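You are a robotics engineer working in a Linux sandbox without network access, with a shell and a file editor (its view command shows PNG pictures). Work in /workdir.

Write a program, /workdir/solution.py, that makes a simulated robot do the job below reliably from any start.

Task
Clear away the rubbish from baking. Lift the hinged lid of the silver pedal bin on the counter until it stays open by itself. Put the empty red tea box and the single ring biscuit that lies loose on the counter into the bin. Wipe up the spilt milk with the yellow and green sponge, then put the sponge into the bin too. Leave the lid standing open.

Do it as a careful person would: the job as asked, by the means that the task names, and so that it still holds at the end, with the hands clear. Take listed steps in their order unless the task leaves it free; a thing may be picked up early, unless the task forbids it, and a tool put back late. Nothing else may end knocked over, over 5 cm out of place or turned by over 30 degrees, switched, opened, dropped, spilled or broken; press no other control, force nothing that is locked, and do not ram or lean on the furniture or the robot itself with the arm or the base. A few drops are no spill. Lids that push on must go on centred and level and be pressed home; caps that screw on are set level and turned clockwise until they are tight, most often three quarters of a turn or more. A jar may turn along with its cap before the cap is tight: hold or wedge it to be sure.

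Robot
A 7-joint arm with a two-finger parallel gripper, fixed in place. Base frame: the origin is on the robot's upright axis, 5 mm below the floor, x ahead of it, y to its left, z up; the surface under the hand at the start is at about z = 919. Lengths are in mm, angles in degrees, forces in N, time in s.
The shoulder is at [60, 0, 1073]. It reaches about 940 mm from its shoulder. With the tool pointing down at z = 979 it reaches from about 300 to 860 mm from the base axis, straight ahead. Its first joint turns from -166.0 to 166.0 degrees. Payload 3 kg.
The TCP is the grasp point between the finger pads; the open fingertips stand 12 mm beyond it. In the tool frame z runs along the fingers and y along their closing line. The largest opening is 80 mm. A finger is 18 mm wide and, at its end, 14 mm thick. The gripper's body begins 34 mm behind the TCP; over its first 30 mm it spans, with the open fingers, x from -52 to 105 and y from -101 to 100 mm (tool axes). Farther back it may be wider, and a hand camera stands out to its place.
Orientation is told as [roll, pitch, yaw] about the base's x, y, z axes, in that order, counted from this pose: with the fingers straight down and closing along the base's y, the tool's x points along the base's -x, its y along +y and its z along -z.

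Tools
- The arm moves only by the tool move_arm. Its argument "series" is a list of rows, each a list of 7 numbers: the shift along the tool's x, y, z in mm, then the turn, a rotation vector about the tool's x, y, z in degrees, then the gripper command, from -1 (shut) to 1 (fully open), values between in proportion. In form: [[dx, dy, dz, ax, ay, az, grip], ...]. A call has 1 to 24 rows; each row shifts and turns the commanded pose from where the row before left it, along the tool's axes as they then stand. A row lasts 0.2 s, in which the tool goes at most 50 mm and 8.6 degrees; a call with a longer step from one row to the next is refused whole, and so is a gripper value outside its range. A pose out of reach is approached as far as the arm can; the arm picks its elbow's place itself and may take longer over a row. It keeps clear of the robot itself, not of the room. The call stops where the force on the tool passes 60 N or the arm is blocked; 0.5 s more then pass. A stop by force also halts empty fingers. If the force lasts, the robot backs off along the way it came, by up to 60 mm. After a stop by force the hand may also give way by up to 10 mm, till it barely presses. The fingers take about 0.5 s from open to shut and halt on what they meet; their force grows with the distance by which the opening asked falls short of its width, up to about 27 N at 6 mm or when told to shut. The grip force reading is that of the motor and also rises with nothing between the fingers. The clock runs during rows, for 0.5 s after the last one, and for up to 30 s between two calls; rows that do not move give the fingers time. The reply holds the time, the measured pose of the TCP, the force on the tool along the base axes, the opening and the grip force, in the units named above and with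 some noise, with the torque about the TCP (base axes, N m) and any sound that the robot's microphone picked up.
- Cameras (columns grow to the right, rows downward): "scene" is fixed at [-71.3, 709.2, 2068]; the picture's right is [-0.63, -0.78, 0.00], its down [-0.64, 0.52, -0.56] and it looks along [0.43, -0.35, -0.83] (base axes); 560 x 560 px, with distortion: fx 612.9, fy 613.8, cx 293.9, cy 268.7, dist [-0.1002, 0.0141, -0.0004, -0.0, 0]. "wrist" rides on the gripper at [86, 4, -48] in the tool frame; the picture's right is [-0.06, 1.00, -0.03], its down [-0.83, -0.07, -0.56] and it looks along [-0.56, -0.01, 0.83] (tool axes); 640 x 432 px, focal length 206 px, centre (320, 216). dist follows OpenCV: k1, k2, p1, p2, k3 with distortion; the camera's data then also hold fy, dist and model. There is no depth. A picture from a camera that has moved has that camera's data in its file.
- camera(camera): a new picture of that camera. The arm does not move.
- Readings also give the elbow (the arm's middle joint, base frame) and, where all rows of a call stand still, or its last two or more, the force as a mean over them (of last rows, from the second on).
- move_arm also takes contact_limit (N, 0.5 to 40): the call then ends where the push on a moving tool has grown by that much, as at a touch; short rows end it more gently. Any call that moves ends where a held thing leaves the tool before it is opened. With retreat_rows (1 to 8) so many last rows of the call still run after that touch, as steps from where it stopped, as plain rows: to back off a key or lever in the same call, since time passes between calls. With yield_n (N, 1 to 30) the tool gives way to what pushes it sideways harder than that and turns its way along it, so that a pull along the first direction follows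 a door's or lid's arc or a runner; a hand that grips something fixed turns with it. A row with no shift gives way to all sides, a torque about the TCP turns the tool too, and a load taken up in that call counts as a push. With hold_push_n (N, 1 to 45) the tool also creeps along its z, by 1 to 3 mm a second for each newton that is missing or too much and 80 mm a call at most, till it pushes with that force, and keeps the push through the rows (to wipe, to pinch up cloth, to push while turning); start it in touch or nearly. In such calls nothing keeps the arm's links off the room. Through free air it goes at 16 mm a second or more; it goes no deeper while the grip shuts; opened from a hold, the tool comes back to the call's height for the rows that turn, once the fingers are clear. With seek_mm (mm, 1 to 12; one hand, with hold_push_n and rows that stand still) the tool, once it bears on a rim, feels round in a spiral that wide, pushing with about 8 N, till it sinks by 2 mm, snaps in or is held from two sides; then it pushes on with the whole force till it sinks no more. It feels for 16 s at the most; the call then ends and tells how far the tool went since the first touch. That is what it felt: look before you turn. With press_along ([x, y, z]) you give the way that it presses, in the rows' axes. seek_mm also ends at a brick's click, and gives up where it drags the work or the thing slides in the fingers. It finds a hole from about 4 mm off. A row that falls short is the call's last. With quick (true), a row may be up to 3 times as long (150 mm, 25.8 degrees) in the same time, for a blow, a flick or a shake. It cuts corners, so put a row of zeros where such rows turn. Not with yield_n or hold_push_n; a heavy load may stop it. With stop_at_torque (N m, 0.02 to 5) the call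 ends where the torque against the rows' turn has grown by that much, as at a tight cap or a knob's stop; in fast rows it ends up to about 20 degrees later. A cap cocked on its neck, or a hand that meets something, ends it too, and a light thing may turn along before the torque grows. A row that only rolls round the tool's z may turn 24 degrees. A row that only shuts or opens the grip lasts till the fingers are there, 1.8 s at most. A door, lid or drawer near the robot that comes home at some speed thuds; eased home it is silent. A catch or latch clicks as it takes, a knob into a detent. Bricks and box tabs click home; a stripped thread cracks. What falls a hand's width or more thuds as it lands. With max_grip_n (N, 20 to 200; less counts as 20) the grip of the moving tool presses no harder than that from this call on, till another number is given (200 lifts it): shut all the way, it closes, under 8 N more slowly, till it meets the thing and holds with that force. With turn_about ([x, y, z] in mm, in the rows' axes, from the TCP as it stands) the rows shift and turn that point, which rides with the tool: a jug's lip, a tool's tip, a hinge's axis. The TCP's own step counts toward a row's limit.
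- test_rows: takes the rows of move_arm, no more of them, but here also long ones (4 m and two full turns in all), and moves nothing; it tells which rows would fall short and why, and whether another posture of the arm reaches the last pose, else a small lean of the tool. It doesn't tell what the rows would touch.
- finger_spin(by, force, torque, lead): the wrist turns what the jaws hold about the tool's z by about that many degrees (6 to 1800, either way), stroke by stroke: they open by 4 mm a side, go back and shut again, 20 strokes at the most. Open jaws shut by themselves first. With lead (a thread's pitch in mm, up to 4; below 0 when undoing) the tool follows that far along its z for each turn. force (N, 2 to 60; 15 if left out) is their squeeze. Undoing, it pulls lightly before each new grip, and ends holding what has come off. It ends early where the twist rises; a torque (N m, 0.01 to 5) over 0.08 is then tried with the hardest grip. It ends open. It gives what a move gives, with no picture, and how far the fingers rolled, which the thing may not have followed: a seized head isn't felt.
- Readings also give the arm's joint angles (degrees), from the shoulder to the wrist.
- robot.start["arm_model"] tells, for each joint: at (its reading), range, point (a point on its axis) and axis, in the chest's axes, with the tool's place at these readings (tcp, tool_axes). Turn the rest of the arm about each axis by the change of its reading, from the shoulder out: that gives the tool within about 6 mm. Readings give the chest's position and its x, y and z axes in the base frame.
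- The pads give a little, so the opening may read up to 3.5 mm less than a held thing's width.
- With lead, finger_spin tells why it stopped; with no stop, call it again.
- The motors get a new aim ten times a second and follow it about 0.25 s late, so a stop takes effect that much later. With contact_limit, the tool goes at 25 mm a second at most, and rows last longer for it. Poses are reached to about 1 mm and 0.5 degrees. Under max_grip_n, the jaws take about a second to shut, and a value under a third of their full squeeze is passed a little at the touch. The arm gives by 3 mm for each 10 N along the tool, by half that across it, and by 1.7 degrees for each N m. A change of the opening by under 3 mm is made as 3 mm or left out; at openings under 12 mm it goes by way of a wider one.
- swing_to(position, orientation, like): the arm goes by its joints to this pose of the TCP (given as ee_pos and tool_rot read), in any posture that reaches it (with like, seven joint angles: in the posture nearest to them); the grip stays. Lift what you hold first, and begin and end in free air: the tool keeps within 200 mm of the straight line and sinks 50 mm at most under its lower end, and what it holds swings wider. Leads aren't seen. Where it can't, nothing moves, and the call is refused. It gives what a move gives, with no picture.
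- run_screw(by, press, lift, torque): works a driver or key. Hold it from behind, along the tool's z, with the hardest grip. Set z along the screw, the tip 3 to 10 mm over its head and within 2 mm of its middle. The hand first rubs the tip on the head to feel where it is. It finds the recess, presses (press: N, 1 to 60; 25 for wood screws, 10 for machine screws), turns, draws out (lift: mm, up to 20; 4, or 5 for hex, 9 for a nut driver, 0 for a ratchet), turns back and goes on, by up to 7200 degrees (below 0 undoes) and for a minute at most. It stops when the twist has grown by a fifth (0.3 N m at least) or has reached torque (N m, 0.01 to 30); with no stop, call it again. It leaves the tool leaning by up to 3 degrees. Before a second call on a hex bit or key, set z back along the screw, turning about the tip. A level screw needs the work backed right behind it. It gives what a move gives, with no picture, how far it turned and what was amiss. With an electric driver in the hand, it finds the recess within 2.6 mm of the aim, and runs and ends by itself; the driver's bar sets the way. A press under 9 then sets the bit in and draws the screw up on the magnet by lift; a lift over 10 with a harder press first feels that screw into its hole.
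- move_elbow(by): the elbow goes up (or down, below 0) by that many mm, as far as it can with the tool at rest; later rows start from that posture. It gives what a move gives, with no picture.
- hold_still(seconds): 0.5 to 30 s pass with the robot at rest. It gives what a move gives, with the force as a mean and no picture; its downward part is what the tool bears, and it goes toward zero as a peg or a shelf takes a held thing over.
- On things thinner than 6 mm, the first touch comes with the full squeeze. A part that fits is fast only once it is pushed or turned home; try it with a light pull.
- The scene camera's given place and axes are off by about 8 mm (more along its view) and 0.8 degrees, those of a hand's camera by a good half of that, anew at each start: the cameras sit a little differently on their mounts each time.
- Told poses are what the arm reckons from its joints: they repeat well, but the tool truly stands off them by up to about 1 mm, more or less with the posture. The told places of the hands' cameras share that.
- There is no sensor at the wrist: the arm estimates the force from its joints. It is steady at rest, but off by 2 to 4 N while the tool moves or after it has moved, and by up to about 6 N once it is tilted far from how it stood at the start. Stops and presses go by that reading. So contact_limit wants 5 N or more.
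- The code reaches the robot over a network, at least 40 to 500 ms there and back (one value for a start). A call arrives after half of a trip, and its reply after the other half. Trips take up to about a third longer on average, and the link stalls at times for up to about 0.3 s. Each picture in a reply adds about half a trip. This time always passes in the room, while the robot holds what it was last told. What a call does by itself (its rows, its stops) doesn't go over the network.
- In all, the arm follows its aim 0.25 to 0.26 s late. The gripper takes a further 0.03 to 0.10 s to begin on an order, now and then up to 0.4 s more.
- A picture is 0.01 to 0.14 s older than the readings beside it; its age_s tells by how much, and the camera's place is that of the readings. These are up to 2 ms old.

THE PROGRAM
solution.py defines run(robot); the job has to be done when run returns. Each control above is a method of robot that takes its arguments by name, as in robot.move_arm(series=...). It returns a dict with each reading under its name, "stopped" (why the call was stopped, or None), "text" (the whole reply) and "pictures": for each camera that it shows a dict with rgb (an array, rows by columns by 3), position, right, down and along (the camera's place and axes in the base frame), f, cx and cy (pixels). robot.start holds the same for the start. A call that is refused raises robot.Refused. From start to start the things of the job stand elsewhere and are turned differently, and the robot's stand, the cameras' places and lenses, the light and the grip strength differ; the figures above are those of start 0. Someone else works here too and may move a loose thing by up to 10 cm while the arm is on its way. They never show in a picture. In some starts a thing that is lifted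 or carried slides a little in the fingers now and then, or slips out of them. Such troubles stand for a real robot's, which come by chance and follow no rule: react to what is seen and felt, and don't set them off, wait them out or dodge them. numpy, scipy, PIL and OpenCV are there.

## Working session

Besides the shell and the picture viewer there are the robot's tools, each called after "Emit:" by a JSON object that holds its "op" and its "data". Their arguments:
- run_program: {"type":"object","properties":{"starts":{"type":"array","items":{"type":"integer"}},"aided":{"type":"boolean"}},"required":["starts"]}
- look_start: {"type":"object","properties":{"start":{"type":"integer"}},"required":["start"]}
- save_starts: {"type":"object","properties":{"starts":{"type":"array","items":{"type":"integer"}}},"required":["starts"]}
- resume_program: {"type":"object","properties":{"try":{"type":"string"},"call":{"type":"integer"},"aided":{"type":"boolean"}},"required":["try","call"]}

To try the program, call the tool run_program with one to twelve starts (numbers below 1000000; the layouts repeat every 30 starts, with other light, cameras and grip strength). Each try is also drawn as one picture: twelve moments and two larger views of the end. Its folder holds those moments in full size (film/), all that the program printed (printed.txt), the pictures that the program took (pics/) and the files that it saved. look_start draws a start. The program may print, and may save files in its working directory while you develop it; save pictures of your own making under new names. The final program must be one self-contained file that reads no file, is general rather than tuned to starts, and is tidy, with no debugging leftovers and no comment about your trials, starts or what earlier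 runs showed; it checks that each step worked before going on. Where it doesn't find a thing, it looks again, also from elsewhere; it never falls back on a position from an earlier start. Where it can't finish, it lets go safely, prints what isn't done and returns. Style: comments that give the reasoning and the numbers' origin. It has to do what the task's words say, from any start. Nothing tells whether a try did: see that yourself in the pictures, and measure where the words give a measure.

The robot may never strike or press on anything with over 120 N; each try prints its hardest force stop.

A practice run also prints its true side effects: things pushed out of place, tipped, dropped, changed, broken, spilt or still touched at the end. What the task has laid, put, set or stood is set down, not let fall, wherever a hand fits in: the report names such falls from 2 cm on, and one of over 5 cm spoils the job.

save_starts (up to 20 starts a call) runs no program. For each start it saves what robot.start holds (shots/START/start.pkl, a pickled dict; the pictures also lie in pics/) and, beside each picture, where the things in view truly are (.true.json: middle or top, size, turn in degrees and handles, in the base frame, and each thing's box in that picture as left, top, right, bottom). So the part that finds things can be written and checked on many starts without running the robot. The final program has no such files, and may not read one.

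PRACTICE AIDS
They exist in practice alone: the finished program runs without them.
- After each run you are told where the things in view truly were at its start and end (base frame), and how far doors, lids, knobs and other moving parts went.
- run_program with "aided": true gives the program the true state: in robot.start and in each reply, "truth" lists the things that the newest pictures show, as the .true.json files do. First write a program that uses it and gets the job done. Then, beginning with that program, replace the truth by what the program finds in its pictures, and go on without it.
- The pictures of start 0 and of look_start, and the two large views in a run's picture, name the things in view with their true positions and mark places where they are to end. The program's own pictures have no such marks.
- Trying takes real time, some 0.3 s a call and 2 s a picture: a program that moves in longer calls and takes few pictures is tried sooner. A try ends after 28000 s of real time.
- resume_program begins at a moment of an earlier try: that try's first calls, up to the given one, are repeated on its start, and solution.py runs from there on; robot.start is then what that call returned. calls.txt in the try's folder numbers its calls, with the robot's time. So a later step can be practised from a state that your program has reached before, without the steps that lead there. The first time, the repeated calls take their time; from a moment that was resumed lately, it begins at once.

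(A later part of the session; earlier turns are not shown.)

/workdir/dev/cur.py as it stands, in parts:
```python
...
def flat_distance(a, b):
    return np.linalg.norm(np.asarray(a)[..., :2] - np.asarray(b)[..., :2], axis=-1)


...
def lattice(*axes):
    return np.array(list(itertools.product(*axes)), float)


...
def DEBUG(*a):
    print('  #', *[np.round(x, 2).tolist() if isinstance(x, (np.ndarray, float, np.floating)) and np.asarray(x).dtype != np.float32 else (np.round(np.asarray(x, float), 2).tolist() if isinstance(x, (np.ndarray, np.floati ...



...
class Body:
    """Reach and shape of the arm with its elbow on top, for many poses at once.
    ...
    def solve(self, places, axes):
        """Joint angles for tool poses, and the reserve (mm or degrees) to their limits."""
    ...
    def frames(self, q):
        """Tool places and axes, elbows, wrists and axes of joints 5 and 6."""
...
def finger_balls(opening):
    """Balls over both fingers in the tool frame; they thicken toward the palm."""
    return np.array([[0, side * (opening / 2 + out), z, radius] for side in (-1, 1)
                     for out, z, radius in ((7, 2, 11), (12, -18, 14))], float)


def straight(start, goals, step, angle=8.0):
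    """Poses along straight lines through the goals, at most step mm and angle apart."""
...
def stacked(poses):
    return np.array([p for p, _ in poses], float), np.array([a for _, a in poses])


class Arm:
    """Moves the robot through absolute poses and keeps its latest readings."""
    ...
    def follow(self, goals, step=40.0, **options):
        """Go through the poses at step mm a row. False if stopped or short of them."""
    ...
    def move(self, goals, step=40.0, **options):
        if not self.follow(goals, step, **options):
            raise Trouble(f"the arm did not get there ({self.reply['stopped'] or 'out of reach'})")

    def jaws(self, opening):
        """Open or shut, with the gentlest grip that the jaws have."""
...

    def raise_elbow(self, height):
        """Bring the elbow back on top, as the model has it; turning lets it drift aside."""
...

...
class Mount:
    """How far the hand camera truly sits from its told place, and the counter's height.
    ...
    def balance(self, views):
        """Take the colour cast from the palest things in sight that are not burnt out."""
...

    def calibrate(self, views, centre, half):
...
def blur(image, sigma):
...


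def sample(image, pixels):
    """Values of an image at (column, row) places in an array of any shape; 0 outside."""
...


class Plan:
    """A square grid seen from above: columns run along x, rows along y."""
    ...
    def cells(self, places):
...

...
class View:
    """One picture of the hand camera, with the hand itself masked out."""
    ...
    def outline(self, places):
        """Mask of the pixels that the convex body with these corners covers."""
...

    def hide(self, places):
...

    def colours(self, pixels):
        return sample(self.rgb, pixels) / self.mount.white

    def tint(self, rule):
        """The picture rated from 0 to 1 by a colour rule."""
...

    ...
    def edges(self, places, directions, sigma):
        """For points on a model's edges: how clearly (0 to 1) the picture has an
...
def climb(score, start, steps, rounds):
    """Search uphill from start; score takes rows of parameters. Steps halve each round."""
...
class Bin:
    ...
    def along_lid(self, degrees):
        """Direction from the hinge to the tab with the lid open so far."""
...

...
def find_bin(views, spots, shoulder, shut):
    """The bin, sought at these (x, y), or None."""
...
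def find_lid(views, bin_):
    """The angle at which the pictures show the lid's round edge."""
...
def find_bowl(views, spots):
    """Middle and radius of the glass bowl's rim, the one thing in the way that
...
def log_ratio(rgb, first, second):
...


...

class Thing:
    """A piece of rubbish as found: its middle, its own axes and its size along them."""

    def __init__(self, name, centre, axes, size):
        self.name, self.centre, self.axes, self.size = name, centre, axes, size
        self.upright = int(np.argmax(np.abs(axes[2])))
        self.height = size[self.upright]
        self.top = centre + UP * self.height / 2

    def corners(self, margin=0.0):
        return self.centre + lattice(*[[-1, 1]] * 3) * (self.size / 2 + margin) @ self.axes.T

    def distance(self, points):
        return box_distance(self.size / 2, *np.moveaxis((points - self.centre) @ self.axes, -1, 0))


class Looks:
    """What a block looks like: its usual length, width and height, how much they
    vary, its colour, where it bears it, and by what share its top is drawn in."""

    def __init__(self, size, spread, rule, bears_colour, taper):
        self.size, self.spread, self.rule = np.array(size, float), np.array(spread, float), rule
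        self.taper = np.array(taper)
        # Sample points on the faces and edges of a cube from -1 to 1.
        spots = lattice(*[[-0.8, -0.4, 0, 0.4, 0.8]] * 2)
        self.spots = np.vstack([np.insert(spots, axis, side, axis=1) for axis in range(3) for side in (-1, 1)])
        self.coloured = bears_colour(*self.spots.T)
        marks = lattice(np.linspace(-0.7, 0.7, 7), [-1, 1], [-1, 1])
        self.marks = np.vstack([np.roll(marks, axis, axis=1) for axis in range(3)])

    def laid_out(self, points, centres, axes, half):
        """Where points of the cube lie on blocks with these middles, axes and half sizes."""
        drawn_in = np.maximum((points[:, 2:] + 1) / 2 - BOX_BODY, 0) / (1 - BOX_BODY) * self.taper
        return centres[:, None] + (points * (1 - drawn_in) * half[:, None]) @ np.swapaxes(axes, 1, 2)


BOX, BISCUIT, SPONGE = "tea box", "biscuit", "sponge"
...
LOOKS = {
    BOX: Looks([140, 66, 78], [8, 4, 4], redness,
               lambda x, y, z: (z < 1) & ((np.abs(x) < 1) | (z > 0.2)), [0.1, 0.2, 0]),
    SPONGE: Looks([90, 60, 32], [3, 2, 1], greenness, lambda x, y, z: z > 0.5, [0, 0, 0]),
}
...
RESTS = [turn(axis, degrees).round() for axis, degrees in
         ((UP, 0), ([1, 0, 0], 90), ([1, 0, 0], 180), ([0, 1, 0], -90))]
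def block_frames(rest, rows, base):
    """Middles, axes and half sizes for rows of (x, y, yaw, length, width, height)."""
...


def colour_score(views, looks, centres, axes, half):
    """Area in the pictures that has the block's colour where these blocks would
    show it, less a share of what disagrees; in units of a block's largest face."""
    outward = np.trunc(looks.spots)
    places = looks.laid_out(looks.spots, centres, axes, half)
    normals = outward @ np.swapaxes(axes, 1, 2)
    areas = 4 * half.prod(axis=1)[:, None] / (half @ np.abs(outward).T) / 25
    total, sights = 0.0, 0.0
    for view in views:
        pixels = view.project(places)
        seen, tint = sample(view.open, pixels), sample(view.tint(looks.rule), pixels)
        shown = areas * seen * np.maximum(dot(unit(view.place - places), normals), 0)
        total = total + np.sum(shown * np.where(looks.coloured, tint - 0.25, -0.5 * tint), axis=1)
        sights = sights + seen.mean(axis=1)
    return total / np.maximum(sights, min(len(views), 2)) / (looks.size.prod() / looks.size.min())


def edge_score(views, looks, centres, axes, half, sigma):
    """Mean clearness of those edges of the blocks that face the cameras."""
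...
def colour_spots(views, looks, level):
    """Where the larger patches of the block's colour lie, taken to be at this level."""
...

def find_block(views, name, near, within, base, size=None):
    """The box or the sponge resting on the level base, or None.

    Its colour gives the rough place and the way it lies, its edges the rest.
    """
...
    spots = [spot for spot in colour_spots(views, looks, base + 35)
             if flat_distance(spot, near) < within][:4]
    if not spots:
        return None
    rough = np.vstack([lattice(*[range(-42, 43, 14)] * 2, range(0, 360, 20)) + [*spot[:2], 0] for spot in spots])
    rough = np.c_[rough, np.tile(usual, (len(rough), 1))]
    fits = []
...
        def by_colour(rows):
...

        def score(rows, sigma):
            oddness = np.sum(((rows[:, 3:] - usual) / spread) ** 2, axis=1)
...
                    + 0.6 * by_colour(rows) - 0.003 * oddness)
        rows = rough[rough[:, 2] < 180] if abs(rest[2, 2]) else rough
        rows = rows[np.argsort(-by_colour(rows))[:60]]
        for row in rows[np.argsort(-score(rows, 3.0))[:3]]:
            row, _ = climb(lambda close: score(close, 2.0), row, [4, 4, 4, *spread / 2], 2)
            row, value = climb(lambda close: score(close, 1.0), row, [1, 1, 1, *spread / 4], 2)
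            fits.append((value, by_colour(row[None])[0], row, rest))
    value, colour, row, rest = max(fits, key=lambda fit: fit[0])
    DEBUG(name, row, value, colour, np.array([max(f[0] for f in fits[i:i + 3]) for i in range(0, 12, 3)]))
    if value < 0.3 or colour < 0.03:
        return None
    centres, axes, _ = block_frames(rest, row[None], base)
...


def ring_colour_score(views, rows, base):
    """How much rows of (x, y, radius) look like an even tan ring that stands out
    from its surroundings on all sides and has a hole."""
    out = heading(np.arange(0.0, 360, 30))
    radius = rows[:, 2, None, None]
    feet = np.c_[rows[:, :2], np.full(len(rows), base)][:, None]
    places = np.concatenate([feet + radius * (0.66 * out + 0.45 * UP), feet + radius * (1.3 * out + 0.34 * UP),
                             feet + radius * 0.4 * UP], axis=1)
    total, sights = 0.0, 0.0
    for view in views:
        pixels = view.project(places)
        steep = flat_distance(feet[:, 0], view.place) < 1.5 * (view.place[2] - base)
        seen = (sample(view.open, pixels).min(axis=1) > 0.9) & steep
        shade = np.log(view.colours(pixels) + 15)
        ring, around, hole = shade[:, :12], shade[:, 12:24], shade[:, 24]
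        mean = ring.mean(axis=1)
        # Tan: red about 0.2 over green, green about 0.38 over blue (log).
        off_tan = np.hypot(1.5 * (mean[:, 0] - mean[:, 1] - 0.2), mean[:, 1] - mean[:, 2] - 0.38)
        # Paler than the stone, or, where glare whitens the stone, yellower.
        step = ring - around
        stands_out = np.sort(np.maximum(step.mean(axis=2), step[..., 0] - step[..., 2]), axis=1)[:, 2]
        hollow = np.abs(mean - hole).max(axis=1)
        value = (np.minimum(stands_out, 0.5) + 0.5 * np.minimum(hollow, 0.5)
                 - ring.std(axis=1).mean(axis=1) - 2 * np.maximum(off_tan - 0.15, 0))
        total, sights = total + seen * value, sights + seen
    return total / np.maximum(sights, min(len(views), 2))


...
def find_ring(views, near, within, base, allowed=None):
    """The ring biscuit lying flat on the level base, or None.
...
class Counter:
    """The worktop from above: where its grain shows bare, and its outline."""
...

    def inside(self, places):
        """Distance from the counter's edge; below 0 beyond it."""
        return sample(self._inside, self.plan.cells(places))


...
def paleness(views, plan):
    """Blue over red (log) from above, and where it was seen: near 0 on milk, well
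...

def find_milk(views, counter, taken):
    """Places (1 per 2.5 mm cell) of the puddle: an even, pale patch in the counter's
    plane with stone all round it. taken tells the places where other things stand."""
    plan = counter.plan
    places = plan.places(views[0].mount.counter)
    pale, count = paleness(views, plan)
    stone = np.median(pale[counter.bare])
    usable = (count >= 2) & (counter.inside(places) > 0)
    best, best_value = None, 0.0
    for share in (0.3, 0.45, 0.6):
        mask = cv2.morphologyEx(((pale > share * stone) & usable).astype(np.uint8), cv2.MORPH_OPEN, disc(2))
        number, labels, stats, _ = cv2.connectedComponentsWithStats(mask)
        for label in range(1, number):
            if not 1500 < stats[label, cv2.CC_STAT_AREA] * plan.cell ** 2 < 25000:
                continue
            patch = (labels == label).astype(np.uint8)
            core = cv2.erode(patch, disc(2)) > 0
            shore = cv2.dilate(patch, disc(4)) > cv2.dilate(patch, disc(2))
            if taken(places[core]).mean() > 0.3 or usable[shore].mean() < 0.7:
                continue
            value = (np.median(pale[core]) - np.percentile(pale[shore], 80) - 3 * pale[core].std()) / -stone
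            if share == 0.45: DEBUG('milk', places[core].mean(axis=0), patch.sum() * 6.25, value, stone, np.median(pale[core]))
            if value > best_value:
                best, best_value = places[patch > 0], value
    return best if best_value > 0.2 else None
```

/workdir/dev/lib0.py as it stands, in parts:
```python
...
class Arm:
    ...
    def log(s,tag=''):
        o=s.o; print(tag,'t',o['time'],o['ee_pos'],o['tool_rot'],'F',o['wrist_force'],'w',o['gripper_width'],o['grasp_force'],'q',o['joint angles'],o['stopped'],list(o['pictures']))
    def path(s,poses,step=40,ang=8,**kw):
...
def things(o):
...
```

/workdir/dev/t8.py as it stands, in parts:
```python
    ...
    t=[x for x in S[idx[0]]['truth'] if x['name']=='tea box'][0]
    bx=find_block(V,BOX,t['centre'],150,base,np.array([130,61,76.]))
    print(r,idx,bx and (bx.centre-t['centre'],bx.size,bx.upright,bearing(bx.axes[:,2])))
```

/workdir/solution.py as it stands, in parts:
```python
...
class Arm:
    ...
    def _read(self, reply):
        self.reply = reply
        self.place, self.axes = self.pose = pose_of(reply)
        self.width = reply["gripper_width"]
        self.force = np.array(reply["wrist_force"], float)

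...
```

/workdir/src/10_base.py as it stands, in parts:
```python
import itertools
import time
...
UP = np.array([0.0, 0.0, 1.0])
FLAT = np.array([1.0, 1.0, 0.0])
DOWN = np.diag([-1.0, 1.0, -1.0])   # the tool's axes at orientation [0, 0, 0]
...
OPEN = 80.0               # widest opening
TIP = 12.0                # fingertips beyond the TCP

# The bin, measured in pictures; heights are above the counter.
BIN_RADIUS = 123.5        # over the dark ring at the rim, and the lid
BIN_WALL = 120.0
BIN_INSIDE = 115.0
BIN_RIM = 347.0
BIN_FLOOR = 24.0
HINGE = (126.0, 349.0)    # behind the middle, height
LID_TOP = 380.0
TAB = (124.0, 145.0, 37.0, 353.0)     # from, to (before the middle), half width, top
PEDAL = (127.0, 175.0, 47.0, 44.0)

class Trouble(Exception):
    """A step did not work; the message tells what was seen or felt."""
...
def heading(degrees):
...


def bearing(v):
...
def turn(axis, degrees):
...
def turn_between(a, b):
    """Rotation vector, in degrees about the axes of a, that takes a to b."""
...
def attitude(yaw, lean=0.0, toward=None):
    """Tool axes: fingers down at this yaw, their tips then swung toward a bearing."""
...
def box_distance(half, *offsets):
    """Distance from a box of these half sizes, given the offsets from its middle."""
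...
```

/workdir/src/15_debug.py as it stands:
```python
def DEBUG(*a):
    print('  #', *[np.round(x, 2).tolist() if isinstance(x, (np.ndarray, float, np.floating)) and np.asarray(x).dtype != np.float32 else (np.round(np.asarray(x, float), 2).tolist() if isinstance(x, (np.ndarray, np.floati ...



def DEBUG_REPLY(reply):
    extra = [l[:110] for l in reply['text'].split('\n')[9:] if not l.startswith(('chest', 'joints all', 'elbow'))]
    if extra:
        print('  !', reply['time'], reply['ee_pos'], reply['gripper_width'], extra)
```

```bash
cd /workdir && python3 - <<'E'
s=open('src/45_things.py').read()
s=s.replace('''

class Thing:''','''

def greyness(rgb):
    """The box's labels and lining have no hue, and are lighter than the bin's inside."""
    hue = np.log((rgb.max(axis=-1) + 5) / (rgb.min(axis=-1) + 5))
    return np.clip((0.4 - hue) / 0.15, 0, 1) * np.clip((rgb.mean(axis=-1) - 45) / 25, 0, 1)


def yellowness(rgb):
    """The foam has as much green as red, unlike the stone, and little blue."""
    return np.clip(np.minimum(log_ratio(rgb, 1, 2) - 0.35, 0.2 - np.abs(log_ratio(rgb, 0, 1))) / 0.08, 0, 1)


class Thing:''',1)
i=s.index('class Looks:');j=s.index('        # Sample points')
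s=s[:i]+'''class Looks:
    """What a block looks like: its usual length, width and height, how much they vary,
    its telling colour, where it bears that, its other colour, and how its top is drawn in."""

    def __init__(self, size, spread, rule, bears_colour, other_rule, taper):
        self.size, self.spread, self.taper = np.array([size, spread, taper], float)
        self.rule, self.other_rule = rule, other_rule
'''+s[j:]
s=s.replace("(z > 0.2)), [0.1, 0.2, 0])","(z > 0.2)), greyness, [0.11, 0.28, 0])").replace("z > 0.5, [0, 0, 0])","z > 0.5, yellowness, [0, 0, 0])")
s=s.replace('''        shown = areas''','''        other = sample(view.tint(looks.other_rule), pixels)
        shown = areas''').replace("tint - 0.25, -0.5 * tint)","tint - 0.25, 0.5 * (other - 0.25 - tint))")
i=s.index('def find_block');j=s.index('def ring_colour_score')
s=s[:i]+'''def find_block(views, name, near, within, base, size=None):
    """The box or the sponge resting on the level base, or None.

    Its colours give the rough place and the way it lies, its edges the rest.
    """
    looks = LOOKS[name]
    usual, spread = (looks.size, looks.spread) if size is None else (size, looks.spread / 3)
    fits = []
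    for rest in RESTS:
        def by_colour(rows):
            return colour_score(views, looks, *block_frames(rest, rows, base))

        def score(rows, sigma):
            oddness = np.sum(((rows[:, 3:] - usual) / spread) ** 2, axis=1)
            return (edge_score(views, looks, *block_frames(rest, rows, base), sigma) + 0.6 * by_colour(rows)
                    - 0.003 * oddness - (flat_distance(rows, near) > within))
        spots = [spot for spot in colour_spots(views, looks, base + 0.7 * usual @ np.abs(rest[2]))
                 if flat_distance(spot, near) < within + 40][:3]
        if not spots:
            continue
        around = lattice(*[range(-48, 49, 12)] * 2, range(0, 180 if rest[2, 2] else 360, 20), *usual[:, None])
        rows = np.vstack([around + [*spot[:2], 0, 0, 0, 0] for spot in spots])
        rows = rows[np.argsort(-by_colour(rows))[:150]]
        for row in rows[np.argsort(-score(rows, 3.0))[:3]]:
            row, _ = climb(lambda close: score(close, 2.0), row, [4, 4, 4, *spread / 2], 2)
            row, value = climb(lambda close: score(close, 1.0), row, [1, 1, 1, *spread / 4], 2)
            fits.append((value, by_colour(row[None])[0], row, rest))
    if not fits:
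        return None
    value, colour, row, rest = max(fits, key=lambda fit: fit[0])
    DEBUG(name, row, value, colour, np.array([max(f[0] for f in fits[i:i + 3]) for i in range(0, len(fits), 3)]))
    if value < 0.35 or colour < 0.05:
        return None
    centres, axes, _ = block_frames(rest, row[None], base)
    return Thing(name, centres[0], axes[0], row[3:])


'''+s[j:]
open('src/45_things.py','w').write(s)
E
cat src/*.py > dev/cur.py; cd dev; sed -i "s/t\['centre'\],150,base/t['centre'],60,base/" t8.py; time python3 t8.py
```

```text
  # tea box [820.99, 158.09, 121.0, 131.0, 60.0, 71.0] 0.55 0.23 [0.55, 0.37, 0.41, 0.26]
0 [ 2.   1.1 -0. ] [ 1. -1. -5.] 2
  # tea box [469.84, -435.86, 9.5, 150.0, 69.5, 74.5] 0.71 0.31 [0.71, 0.49, 0.58, 0.27]
1 [ 3.8 -0.9 -3.2] [ 0.  -1.5 -0.5] 0
  # tea box [682.7, 162.32, 65.5, 145.0, 66.5, 80.0] 0.67 0.28 [0.67, 0.51, 0.52, 0.26]
2 [0.7 1.3 0.1] [-2.  -2.5 -4. ] 0
  # tea box [585.07, 98.35, 169.0, 147.0, 65.0, 80.0] 0.66 0.33 [0.66, 0.4, 0.5, 0.29]
3 [ 1.1  1.4 -2.3] [ 3. -3. -4.] 0
  # tea box [775.64, -2.26, 33.5, 138.0, 62.5, 80.0] 0.68 0.26 [0.68, 0.42, 0.47, 0.28]
4 [-0.4  0.7 -0.5] [ 0.  -2.5  1. ] -2
  # tea box [764.66, -113.76, 38.0, 149.0, 66.0, 72.0] 0.69 0.3 [0.69, 0.44, 0.48, 0.21]
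5 [-0.3  1.2  0.6] [ 0. -4. -1.] -1
  # tea box [597.9, -673.56, 161.0, 144.0, 61.5, 74.0] 0.71 0.35 [0.71, 0.54, 0.5, 0.29]
6 [1.9 1.4 2.5] [ 2.  -5.5  0. ] -2
  # tea box [500.09, -114.52, 144.0, 142.0, 69.0, 73.5] 0.64 0.32 [0.64, 0.41, 0.45, 0.3]
7 [-2.9  3.5 -0.3] [-5.   0.  -5.5] -2
  # tea box [670.43, 135.45, 52.0, 150.0, 67.5, 75.5] 0.67 0.34 [0.67, 0.45, 0.48, 0.32]
8 [-0.6  0.5  0.1] [-1.  -3.5 -0.5] -2
  # tea box [698.53, 88.75, 138.0, 146.0, 67.0, 78.0] 0.64 0.33 [0.64, 0.46, 0.48, 0.36]
9 [ 1.5  0.7 -1.3] [-2. -3. -3.] -1
  # tea box [770.9, 452.22, 66.0, 139.0, 64.0, 72.0] 0.68 0.26 [0.68, 0.35, 0.37, 0.29]
10 [-1.1  2.2 -0.1] [ 1. -1. -3.] 1
  # tea box [707.14, -8.91, 158.5, 142.0, 63.0, 75.0] 0.66 0.32 [0.66, 0.38, 0.35, 0.31]
11 [1.1 2.1 1. ] [ 1. -4. -4.] -2
  # tea box [631.5, 55.61, 89.0, 132.0, 62.83, 76.0] 0.54 0.08 [0.53, 0.31, 0.43, 0.54]
011 [3] (array([-5.5, -5.4,  1. ]), array([132. ,  62.8,  76. ]), 0, np.float64(-91.0))
  # tea box [638.24, 8.66, 173.5, 126.33, 61.0, 75.0] 0.69 0.53 [0.69, 0.52, 0.54, 0.55]
011 [4] (array([  1.2, -52.3, -27.5]), array([126.3,  61. ,  75. ]), 2, np.float64(0.0))
  # tea box [327.62, 544.88, 241.5, 127.67, 60.67, 76.33] 0.51 0.13 [0.35, 0.26, 0.51]
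011 [10] (array([ 0.6,  1.9, -1.2]), array([127.7,  60.7,  76.3]), 0, np.float64(61.49999999999998))
  # tea box [326.76, 544.94, 242.0, 132.67, 58.17, 78.17] 0.69 0.17 [0.35, 0.46, 0.36, 0.69]
011 [11] (array([-0.2,  1.9,  1.3]), array([132.7,  58.2,  78.2]), 0, np.float64(62.000000000000014))
  # tea box [326.93, 544.86, 244.0, 131.0, 60.17, 78.33] 0.69 0.18 [0.34, 0.5, 0.45, 0.69]
011 [12] (array([-0.1,  1.9,  0.5]), array([131. ,  60.2,  78.3]), 0, np.float64(63.99999999999998))
  # tea box [326.93, 544.86, 243.0, 132.33, 59.17, 78.33] 0.62 0.16 [0.21, 0.24, 0.62]
011 [10, 11, 12] (array([-0.1,  1.9,  1.2]), array([132.3,  59.2,  78.3]), 0, np.float64(62.999999999999986))
  # tea box [356.37, 595.12, 241.0, 127.33, 61.0, 77.83] 0.57 0.16 [0.4, 0.23, 0.31, 0.57]
012 [5] (array([ 1.4,  4.1, -1.3]), array([127.3,  61. ,  77.8]), 0, np.float64(61.00000000000001))
  # tea box [355.25, 593.02, 242.0, 131.33, 59.33, 78.0] 0.67 0.15 [0.35, 0.49, 0.37, 0.67]
012 [6] (array([0.2, 2. , 0.7]), array([131.3,  59.3,  78. ]), 0, np.float64(62.000000000000014))
  # tea box [355.63, 593.02, 243.0, 131.33, 61.0, 77.83] 0.69 0.16 [0.35, 0.46, 0.47, 0.69]
012 [7] (array([0.6, 2. , 0.7]), array([131.3,  61. ,  77.8]), 0, np.float64(62.999999999999986))
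  # tea box [355.63, 594.52, 241.5, 130.0, 59.5, 79.0] 0.64 0.15 [0.26, 0.36, 0.27, 0.64]
012 [5, 6, 7] (array([0.6, 3.5, 0. ]), array([130. ,  59.5,  79. ]), 0, np.float64(61.49999999999998))
real	0m57.869s
user	1m3.585s
sys	0m1.133s
```

```bash
cd /workdir && cat > src/50_pilot.py <<'E'
# ------------------------------------------------------- moving about the room

class Room:
    """What is known to stand where."""

    def __init__(self, mount):
        self.mount = mount
        self.counter = self.bin = self.bowl = None
        self.things = {}

    def distance(self, points, without):
        """Distance from the nearest solid, leaving out those named."""
        up = points[..., 2] - self.mount.counter
        solids = {name: thing.distance for name, thing in self.things.items()}
        solids["counter"] = lambda _: up
        if self.bin is not None:
            solids.update(bin=self.bin.distance, lid=self.bin.lid_distance)
        if self.bowl is not None:
            solids["bowl"] = lambda _: box_distance([self.bowl[2] + 3, 0.82 * self.bowl[2]],
                                                    flat_distance(points, self.bowl), up)
        return np.min([np.full(up.shape, 1000.0)]
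                      + [solid(points) for name, solid in solids.items() if name not in without], axis=0)


def backed_off(pose, distance):
    place, axes = pose
    return place - distance * axes[:, 2], axes


def raised(pose, height):
    return pose[0] + height * UP, pose[1]


def tightness(clearance, needed, wanted):
    """Cost of passing this close: none from wanted on, 100 at needed, endless under it."""
    share = np.clip((wanted - clearance) / (wanted - needed), 0, 1)
    return np.where(clearance < needed, np.inf, 100 * share ** 2)


class Pilot:
    """Takes the hand, and what it holds, through the room without touching it."""

    def __init__(self, robot):
        self.robot, self.arm, self.body = robot, Arm(robot), Body(robot.start)
        self.mount = Mount()
        self.room = Room(self.mount)
        self.load = None   # the thing in the hand, in the tool frame

    def clearance(self, poses, opening=None, without=(), touching=()):
        """Room to spare at each pose; -1000 if out of reach. Solids in without are
        left out; those in touching only for the fingers and their load."""
        places, axes = stacked(poses)
        q, reserve = self.body.solve(places, axes)
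        spare = np.full(len(q), -1000.0)
        reached = reserve > 0
        if reached.any():
            centres, radii = self.body.balls(q[reached])
            ends = finger_balls(self.arm.width if opening is None else opening)
            if self.load is not None:
                ends = np.vstack([ends, self.load.balls()])
            on_ends = places[reached, None] + np.einsum("nij,mj->nmi", axes[reached], ends[:, :3])
            # The controller doesn't know of the load: keep it off the robot's own trunk.
            trunk = box_distance([110, self.body.shoulder[2] + 80],
                                 flat_distance(on_ends, self.body.shoulder), on_ends[..., 2])
            spare[reached] = np.minimum(
                (self.room.distance(centres, without) - radii).min(axis=1),
                (np.minimum(self.room.distance(on_ends, (*without, *touching)), trunk) - ends[:, 3]).min(axis=1))
        return spare

    def least_clearance(self, ways, **options):
        """The least room to spare along each of several lists of poses."""
        spare = self.clearance([pose for way in ways for pose in way], **options)
        return np.minimum.reduceat(spare, np.cumsum([0] + [len(way) for way in ways[:-1]]))

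    def effort(self, poses):
        """Cost of poses that are far from the present one, or twist the wrist far."""
        q, _ = self.body.solve(*stacked([self.arm.pose, *poses]))
        twist = np.abs(q[1:, [4, 6]] - self.body.range[[4, 6]].mean(axis=1))
        return np.abs(q[1:] - q[0]).sum(axis=1) / 30 + np.sum((twist / [40, 70]) ** 2, axis=1)

    def _by_joints(self, stations):
        """Poses through the stations with all joints turning evenly. Unlike a
        straight line, such a way stays in reach if its stations are."""
        q, _ = self.body.solve(*stacked(stations))
        # 3 degrees at the shoulder or elbow move the tool by about 40 mm.
        counts = [int(np.max(np.abs(b - a) / [3, 3, 3, 4, 7, 7, 7])) + 2 for a, b in zip(q, q[1:])]
        angles = np.vstack([q[:1]] + [np.linspace(a, b, count)[1:] for a, b, count in zip(q, q[1:], counts)])
        return list(zip(*self.body.frames(angles)[:2]))

    def _detours(self, pose):
        """Stations to pass near one end of a way: none, above it, or drawn in toward the robot."""
        azimuth = bearing(pose[0] - self.body.shoulder)
        foot = self.body.shoulder * FLAT + self.mount.counter * UP
        stations = [raised(pose, 80), raised(pose, 220), backed_off(pose, 120)]
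        stations += [(foot + radius * heading(azimuth + aside) + height * UP, attitude(azimuth + aside, 10))
                     for radius, aside, height in ((400, 0, 250), (400, 0, 500), (480, -30, 500))]
        return [[]] + [[station] for station, spare in zip(stations, self.clearance(stations)) if spare > 15]

    def travel(self, goal):
        """Go to the goal by the shortest way that leaves room. With a load, ways that
        stay over the counter come first, so that nothing can fall to the floor."""
        best, best_cost = None, np.inf
        for first, last in itertools.product(self._detours(self.arm.pose), self._detours(goal)):
            way = self._by_joints([self.arm.pose, *first, *last, goal])
            places, spare = stacked(way)[0], self.clearance(way)
            gone = np.cumsum(np.linalg.norm(np.diff(places, axis=0, prepend=places[:1]), axis=1))
            # 35 mm to spare, or near its ends no less than the ends have.
            wanted = np.minimum(np.minimum(spare[0] + gone / 4, spare[-1] + (gone[-1] - gone) / 4), 35)
            cost = gone[-1] + 5 * len(way) + 30 * np.maximum(wanted - spare, 0).max()
            if self.load is not None:
                cost += np.maximum(100 - self.room.counter.inside(places), 0).max()
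            if cost < best_cost and np.all(spare > np.minimum(wanted, 18) - 4):
                best, best_cost = way, cost
        if best is None:
            raise Trouble("no free way was found")
        self.arm.move(best[1:-1] + [goal], step=48)
        self.settle()

    def settle(self):
        q, _ = self.body.solve(*stacked([self.arm.pose]))
        self.arm.raise_elbow(self.body.frames(q)[2][0, 2])

    def look(self):
        """A view from where the hand is."""
        time.sleep(0.2)   # a picture may be 0.14 s older than the pose that comes with it
        reply = self.robot.camera(camera="wrist")
        view = View(reply["pictures"]["wrist"], self.mount, self.arm.pose, self.arm.width)
        if self.load is not None:
            view.hide(self.load.seen_from(self.arm.pose).corners(8))
        DEBUG_VIEW(self, reply, view)
        return view

    def look_at(self, point, yaw=0.0, slant=15.0, distance=300.0):
        """A view of the point from as near as there is room to this distance, this slant
        from the vertical and this yaw from the arm's own direction."""
        azimuth = bearing(point - self.body.shoulder)
        # The point is to show 18 degrees off the tool's axis, well above the fingers.
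        sight = turn([0, 1, 0], -18) @ UP
        changes = lattice(range(-60, 61, 20), range(-36, 37, 12), [0, 70, 140, 220])
        poses = []
        for more_yaw, more_slant, farther in changes:
            axes = attitude(azimuth + yaw + more_yaw, slant - 18 + more_slant)
            poses.append((point - axes @ (self.body.camera + (distance + farther) * sight), axes))
        cost = np.sum((changes / [10, 5, 25]) ** 2, axis=1) + tightness(self.clearance(poses), 20, 40)
        if np.isinf(cost.min()):
            raise Trouble("there is no room to look from")
        self.travel(poses[np.argmin(cost)])
        return self.look()


E
cat > src/60_grips.py <<'E'
# ------------------------------------------------------------ ways to take hold

def tool_axes(closing, pointing):
    return np.stack([np.cross(closing, pointing), closing, pointing], axis=1)


def platform(thing):
    """The middle of what is level on top; on a box that stands on end, of its label."""
    if thing.name == BOX:
        return thing.top - 0.15 * thing.size[2] * thing.axes[:, 2] * FLAT
    return thing.top


def readiness(thing):
    """2 if the thing lies as it is wanted, 1 if a quarter turn about its width gets it there.

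    The box is wanted on end, the sponge with its foam down.
    """
    if thing.name == BOX:
        return (2, 0, 1)[thing.upright]
    return 2 if thing.axes[2, 2] > 0.9 else int(thing.upright == 0)


def final_grips(thing):
    """Upright grips on the middle of a thing that lies ready, for the bin."""
    if readiness(thing) < 2:
        return []
    if thing.name == BOX:
        # Just the pads' length of it, so that it hangs as deep as can be.
        return [(platform(thing) - 6 * UP, tool_axes(side * thing.axes[:, 1], -UP)) for side in (-1, 1)]
    return [grip for grip in all_grips(thing) if grip[1][2, 2] < -0.9999]


def all_grips(thing):
    """Grips from above across each level side that fits the jaws, leaning about that side."""
    if thing.name == BISCUIT:
        sides = heading(np.arange(0.0, 180, 15))
    else:
        sides = [thing.axes[:, i] for i in range(3) if i != thing.upright and thing.size[i] < OPEN - 3]
    grips = []
    for side, sign, end in itertools.product(sides, (-1, 1), (-1, 1)):
        along = end * np.cross(side, UP)
        for lean in range(0, 61, 15) if thing.name == BOX else (0, 12, 24, 36):
            cos, sin, _ = heading(float(lean))
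            if thing.name == BOX:
                # At a top corner, round which the palm (34 mm behind) is free
                # to lean, and deep enough to have more than the flaps.
                length = np.abs(along @ thing.axes) @ thing.size
                place = thing.top - (length / 2 - 18) * along - 24 * UP
            else:
                # Pads on the thing's waist, or it is squeezed out downward; the
                # tips' lowest corner stays 2.5 mm over the counter.
                lowest = 2.5 + TIP * cos + 9 * sin - thing.height / 2
                place = thing.centre + max(4, lowest, thing.height / 2 - 18) * UP - 5 * sin * along
            grips.append((place, tool_axes(sign * side, along * sin - UP * cos)))
    return grips


def lean_of(poses):
    return np.degrees(np.arccos(np.clip(-stacked(poses)[1][:, 2, 2], -1, 1)))


E
cat > src/70_job.py <<'E'
# --------------------------------------------------------------------- the job

class Job:
    """The steps of the job. Each raises Trouble if it did not work, and can be begun again."""

    def __init__(self, robot):
        self.pilot = pilot = Pilot(robot)
        self.arm, self.room, self.mount = pilot.arm, pilot.room, pilot.mount
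        self.shoulder = pilot.body.shoulder
        self.milk = None
        self.sizes = {}
        self.binned = set()

    # ---- looking

    def sweep(self, azimuths):
        """Views of the whole counter from an arc 120 mm above the shut bin."""
        views = []
        for azimuth in azimuths:
            poses = [(self.shoulder + radius * heading(azimuth) + 350 * UP, attitude(azimuth, -15))
                     for radius in (430, 380, 330)]
            self.pilot.travel(poses[np.argmax(np.minimum(self.pilot.clearance(poses), 40))])
            views.append(self.pilot.look())
        return views

    def past_bin(self, view):
        """The view without the bin, whose steel mirrors the things round it."""
        return view.without(self.room.bin.corners())

    def of_counter(self, view):
        """The view without anything that is known to stand on the counter."""
        return self.past_bin(view).without(*[thing.corners(4) for thing in self.room.things.values()])

    def survey(self):
        """Measure the counter and find the bin, the bowl, the rubbish and the milk."""
        room, mount = self.room, self.mount
        self.arm.move([raised(self.arm.pose, max(self.shoulder[2] + 340 - self.arm.place[2], 0))])
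        views = self.sweep(np.arange(-60.0, 91, 30))
        middle = self.shoulder + 350 * heading(15.0)
        mount.balance(views)
        mount.calibrate(views, middle, 800)
        spots = lattice(*[range(-848, 849, 16)] * 2)
        spots = spots[np.abs(np.linalg.norm(spots, axis=1) - 620) < 220] + self.shoulder[:2]
        room.bin = find_bin(views, spots, self.shoulder, shut=True)
        if room.bin is None:
            raise Trouble("the bin is not seen")
        clear = [self.past_bin(view) for view in views]
        room.counter = Counter(clear, middle)
        spots = lattice(*[range(-804, 805, 12)] * 2) + room.bin.foot[:2]
        room.bowl = find_bowl(clear, spots[(room.counter.inside(spots) > 0)
                                           & (flat_distance(spots, room.bin.foot) > 240)])
        for name in (BOX, SPONGE, BISCUIT):
            self.spot(name, clear, self.shoulder, 1000)
        self.milk = find_milk([self.of_counter(view) for view in views], room, self.shoulder)
        # Closer views at other yaws and slants pin down the camera's mount,
        # and show the milk free of glare.
        target = self.milk.mean(axis=0) if self.milk is not None else self.free_spots(middle)[0]
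        views += [self.pilot.look_at(target, yaw, slant) for yaw, slant in ((70, 25), (0, 40), (-70, 15), (0, -15))]
        mount.calibrate([self.past_bin(view) for view in views], middle, 800)
        clear = [self.past_bin(view) for view in views]
        room.counter = Counter(clear, middle)
        self.check_bin(views)
        self.sizes = {}
        for name in (BOX, SPONGE, BISCUIT):
            self.spot(name, clear, self.shoulder, 1000)
        self.milk = find_milk([self.of_counter(view) for view in views], room, self.shoulder)
        DEBUG('mount', mount.shift, mount.twist, mount.counter)

    def check_bin(self, views):
        """Find the bin again near its last place; gives how far it has moved."""
        old = self.room.bin
        spots = lattice(*[range(-120, 121, 12)] * 2) + old.foot[:2]
        found = find_bin(views, spots, self.shoulder, shut=old.lid == 0)
        if found is None:
            raise Trouble("the bin is not seen where it was")
        found.lid = old.lid
        self.room.bin = found
        DEBUG_BIN(found)
        return max(flat_distance(found.foot, old.foot), flat_distance(found.hinge, old.hinge))

    def spot(self, name, views, near, within, base=None):
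        """Find a thing in these views, on the counter or the level base, and note it in the room."""
        room = self.room
        base = self.mount.counter if base is None else base
        if name == BISCUIT:
            def allowed(places):
                # Biscuits that are kept on a plate or in the bowl have no bare counter round them.
                return (flat_distance(places, near) < within) & (
                    (base > self.mount.counter) | room.counter.amid_bare(places))
            thing = find_ring(views, near, within, base, allowed)
        else:
            thing = find_block(views, name, near, within, base, self.sizes.get(name), room.things.get(name))
        if thing is not None:
            room.things[name] = thing
            self.sizes.setdefault(name, thing.size)
        DEBUG_THING(name, thing)
        return thing

    def find(self, name):
        """Look for a thing where it was last, then in the bin, then all over the counter."""
        last = self.room.things.get(name)
        if last is not None:
            foot = last.centre * FLAT + self.mount.counter * UP
            if flat_distance(foot, self.room.bin.foot) > BIN_RADIUS:
                view = self.past_bin(self.pilot.look_at(foot + 30 * UP, distance=330))
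                if self.spot(name, [view], foot, 300):
                    return
            if flat_distance(foot, self.room.bin.foot) < 2 * BIN_RADIUS and self.find_in_bin(name):
                self.binned.add(name)
                return
        for azimuths in (np.arange(90.0, -61, -30), np.arange(-75.0, 106, 30)):
            if self.spot(name, [self.past_bin(view) for view in self.sweep(azimuths)], self.shoulder, 1000):
                return
        raise Trouble("it is not seen")

    def find_in_bin(self, name, views=None):
        """Find a thing on the bin's floor or on what is in there."""
        bin_ = self.room.bin
        views = views or [self.pilot.look_at(bin_.foot + 100 * UP, slant=slant, distance=350) for slant in (0, 12)]
        views = [view.through(bin_.foot + BIN_INSIDE * heading(np.arange(0.0, 360, 10)) + BIN_RIM * UP)
                 if view.place[2] > bin_.foot[2] + BIN_RIM + 60 else view for view in views]
        levels = [self.room.things[other].top[2] for other in self.binned - {name} if other in self.room.things]
        return any(self.spot(name, views, bin_.foot, 100, base)
                   for base in sorted(levels, reverse=True) + [bin_.foot[2] + BIN_FLOOR])

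    # ---- the lid

    def lid_ways(self):
        """Ways for the shut fingers from before the tab, under it, and up along its arc."""
        bin_ = self.room.bin
        askew = (bearing(bin_.foot - self.shoulder) - bin_.facing + 180) % 360 - 180
        # The fingertips' upper corner runs 5 mm outside the lid's edge, under the tab.
        radius = HINGE[0] + BIN_RADIUS + 7.5
        for last, lean, swing, share in itertools.product((90, 86, 82), (55, 65), (22, 32, 42), (0, 0.5)):
            way = []
            for angle in np.linspace(-6, last, 25):
                done = max(angle, 0) / last
                axes = attitude(bin_.facing + share * done * askew, lean + swing * done)
                way.append((bin_.hinge + radius * bin_.along_lid(angle) - axes @ [-9, 0, TIP], axes))
            before, after = [(place - distance * bin_.back, axes)
                             for (place, axes), distance in ((way[0], 50), (way[-1], 80))]
            yield 10 * (90 - last) + (lean + swing) / 5 + 10 * share, last, [before, *way, after]

    def look_at_bin(self):
        """Look at the bin from its front and note the lid's angle and the bin's place."""
        bin_ = self.room.bin
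        views = [self.pilot.look_at(bin_.foot + 260 * UP - 60 * bin_.back, slant=38, distance=380)]
        bin_.lid = find_lid(views, bin_)
        self.check_bin(views)
        self.room.bin.lid = find_lid(views, self.room.bin)

    def open_lid(self):
        pilot, arm = self.pilot, self.arm
        self.look_at_bin()
        if self.room.bin.lid > LID_STAYS:
            return
        arm.jaws(0)
        costs, angles, ways = zip(*self.lid_ways())
        costs = costs + tightness(pilot.least_clearance(ways, without=["lid"], touching=["bin"]), 3, 8)
        if np.isinf(costs.min()):
            raise Trouble("the lid's tab is out of reach")
        before, under, *arc, after = ways[np.argmin(costs)]
        DEBUG('lid way', angles[np.argmin(costs)], costs.min())
        pilot.travel(before)
        if not arm.follow([under], step=5, contact_limit=8):
            arm.move([before])
            raise Trouble("the fingers met something on their way under the tab")
        # The lid takes a few newtons; much more would shove the bin.
        if not arm.follow(arc, step=20, contact_limit=20):
            passed = int(np.argmin([np.linalg.norm(place - arm.place) for place, _ in arc]))
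            arm.move([*arc[:passed][::-1], under, before], step=10)
            raise Trouble("the lid did not go all the way")
        self.room.bin.lid = angles[np.argmin(costs)]
        arm.move([after], step=20)
        arm.jaws(OPEN)
        self.look_at_bin()
        if self.room.bin.lid <= LID_STAYS:
            raise Trouble("the lid is not seen standing open")

    # ---- taking things

    def free_spots(self, near):
        """Places on the bare counter with room to set a thing down, the handiest first."""
        room = self.room
        spots = lattice(*[range(-720, 721, 30)] * 2, [self.mount.counter]) + self.shoulder * FLAT
        spare = np.min([room.counter.bare_round(spots) + 20, room.counter.inside(spots),
                        room.distance(spots, ["counter"]), room.bin.distance(spots) - 80], axis=0)
        if self.milk is not None:
            spare = np.minimum(spare, flat_distance(spots[:, None], self.milk[::5]).min(axis=1))
        cost = (tightness(spare, 55, 130) + flat_distance(spots, near) / 20
                + ((flat_distance(spots, self.shoulder) - 560) / 40) ** 2)
        chosen = []
        while len(chosen) < 6 and np.isfinite(cost.min()):
            chosen.append(spots[np.argmin(cost)])
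            cost[flat_distance(spots, chosen[-1]) < 70] = np.inf
        if not chosen:
            raise Trouble("no free place is seen on the counter")
        return chosen

    def grip_costs(self, name, grips):
        """Cost of coming in to, or leaving, each of these grips with open jaws."""
        ways = [[backed_off(grip, distance) for distance in (0, 35, STAND_OFF)] for grip in grips]
        pilot = self.pilot
        costs = (tightness(pilot.least_clearance(ways, opening=OPEN, without=[name, "counter"]), 6, 35)
                 + pilot.effort(grips) + (lean_of(grips) / 20) ** 2)
        return costs + tightness(pilot.clearance(grips, without=[name], touching=["counter"]), 8, 12)

    def plan_grip(self, thing):
        """The best grip, and None if it is the final one, else the pose in which to set
        the thing down so that it lies readier or where a final grip has room."""
        grips = final_grips(thing)
        costs = self.grip_costs(thing.name, grips) if grips else [np.inf]
        if min(costs) < 80:
            return grips[np.argmin(costs)], None
        grips = all_grips(thing)
        if not grips:
            raise Trouble("as it lies, it is too wide for the jaws")
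        costs = self.grip_costs(thing.name, grips)
        options = []
        spots = self.free_spots(thing.centre)
        for index in np.argsort(costs)[:min(np.isfinite(costs).sum(), 8)]:
            place, axes = grips[index]
            for tip, spin in itertools.product((0, -90, 90), range(0, 360, 30)):
                change = turn(UP, spin) @ turn(axes[:, 1], tip)
                turned = Thing(thing.name, thing.centre, change @ thing.axes, thing.size)
                if tip and (readiness(turned) <= readiness(thing) or (change @ axes)[2, 2] > -0.2):
                    continue
                for rank, spot in enumerate(spots):
                    down = spot + turned.height / 2 * UP + change @ (place - thing.centre), change @ axes
                    options.append((costs[index] + 3 * rank - 300 * readiness(turned), grips[index], down))
        if options:
            costs, grips, downs = zip(*options)
            costs = costs + self.grip_costs(thing.name, downs)
            if np.isfinite(costs.min()):
                DEBUG('plan', costs.min(), lean_of([grips[np.argmin(costs)], downs[np.argmin(costs)]]), downs[np.argmin(costs)][0])
                return grips[np.argmin(costs)], downs[np.argmin(costs)]
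        raise Trouble("there is no room for the hand to take it")

    def pick_up(self, name):
        """Take and lift a thing; gives the pose to set it down in, None after a final grip."""
        pilot, arm, room = self.pilot, self.arm, self.room
        # Look again from just above, until it is seen where the hand is aiming.
        grip, down = self.plan_grip(room.things[name])
        for _ in range(4):
            pilot.travel(backed_off(grip, STAND_OFF))
            thing = self.spot(name, [self.past_bin(pilot.look())], room.things[name].centre, 150)
            if thing is None:
                raise Trouble("it is no longer seen")
            aimed_at = grip
            grip, down = self.plan_grip(thing)
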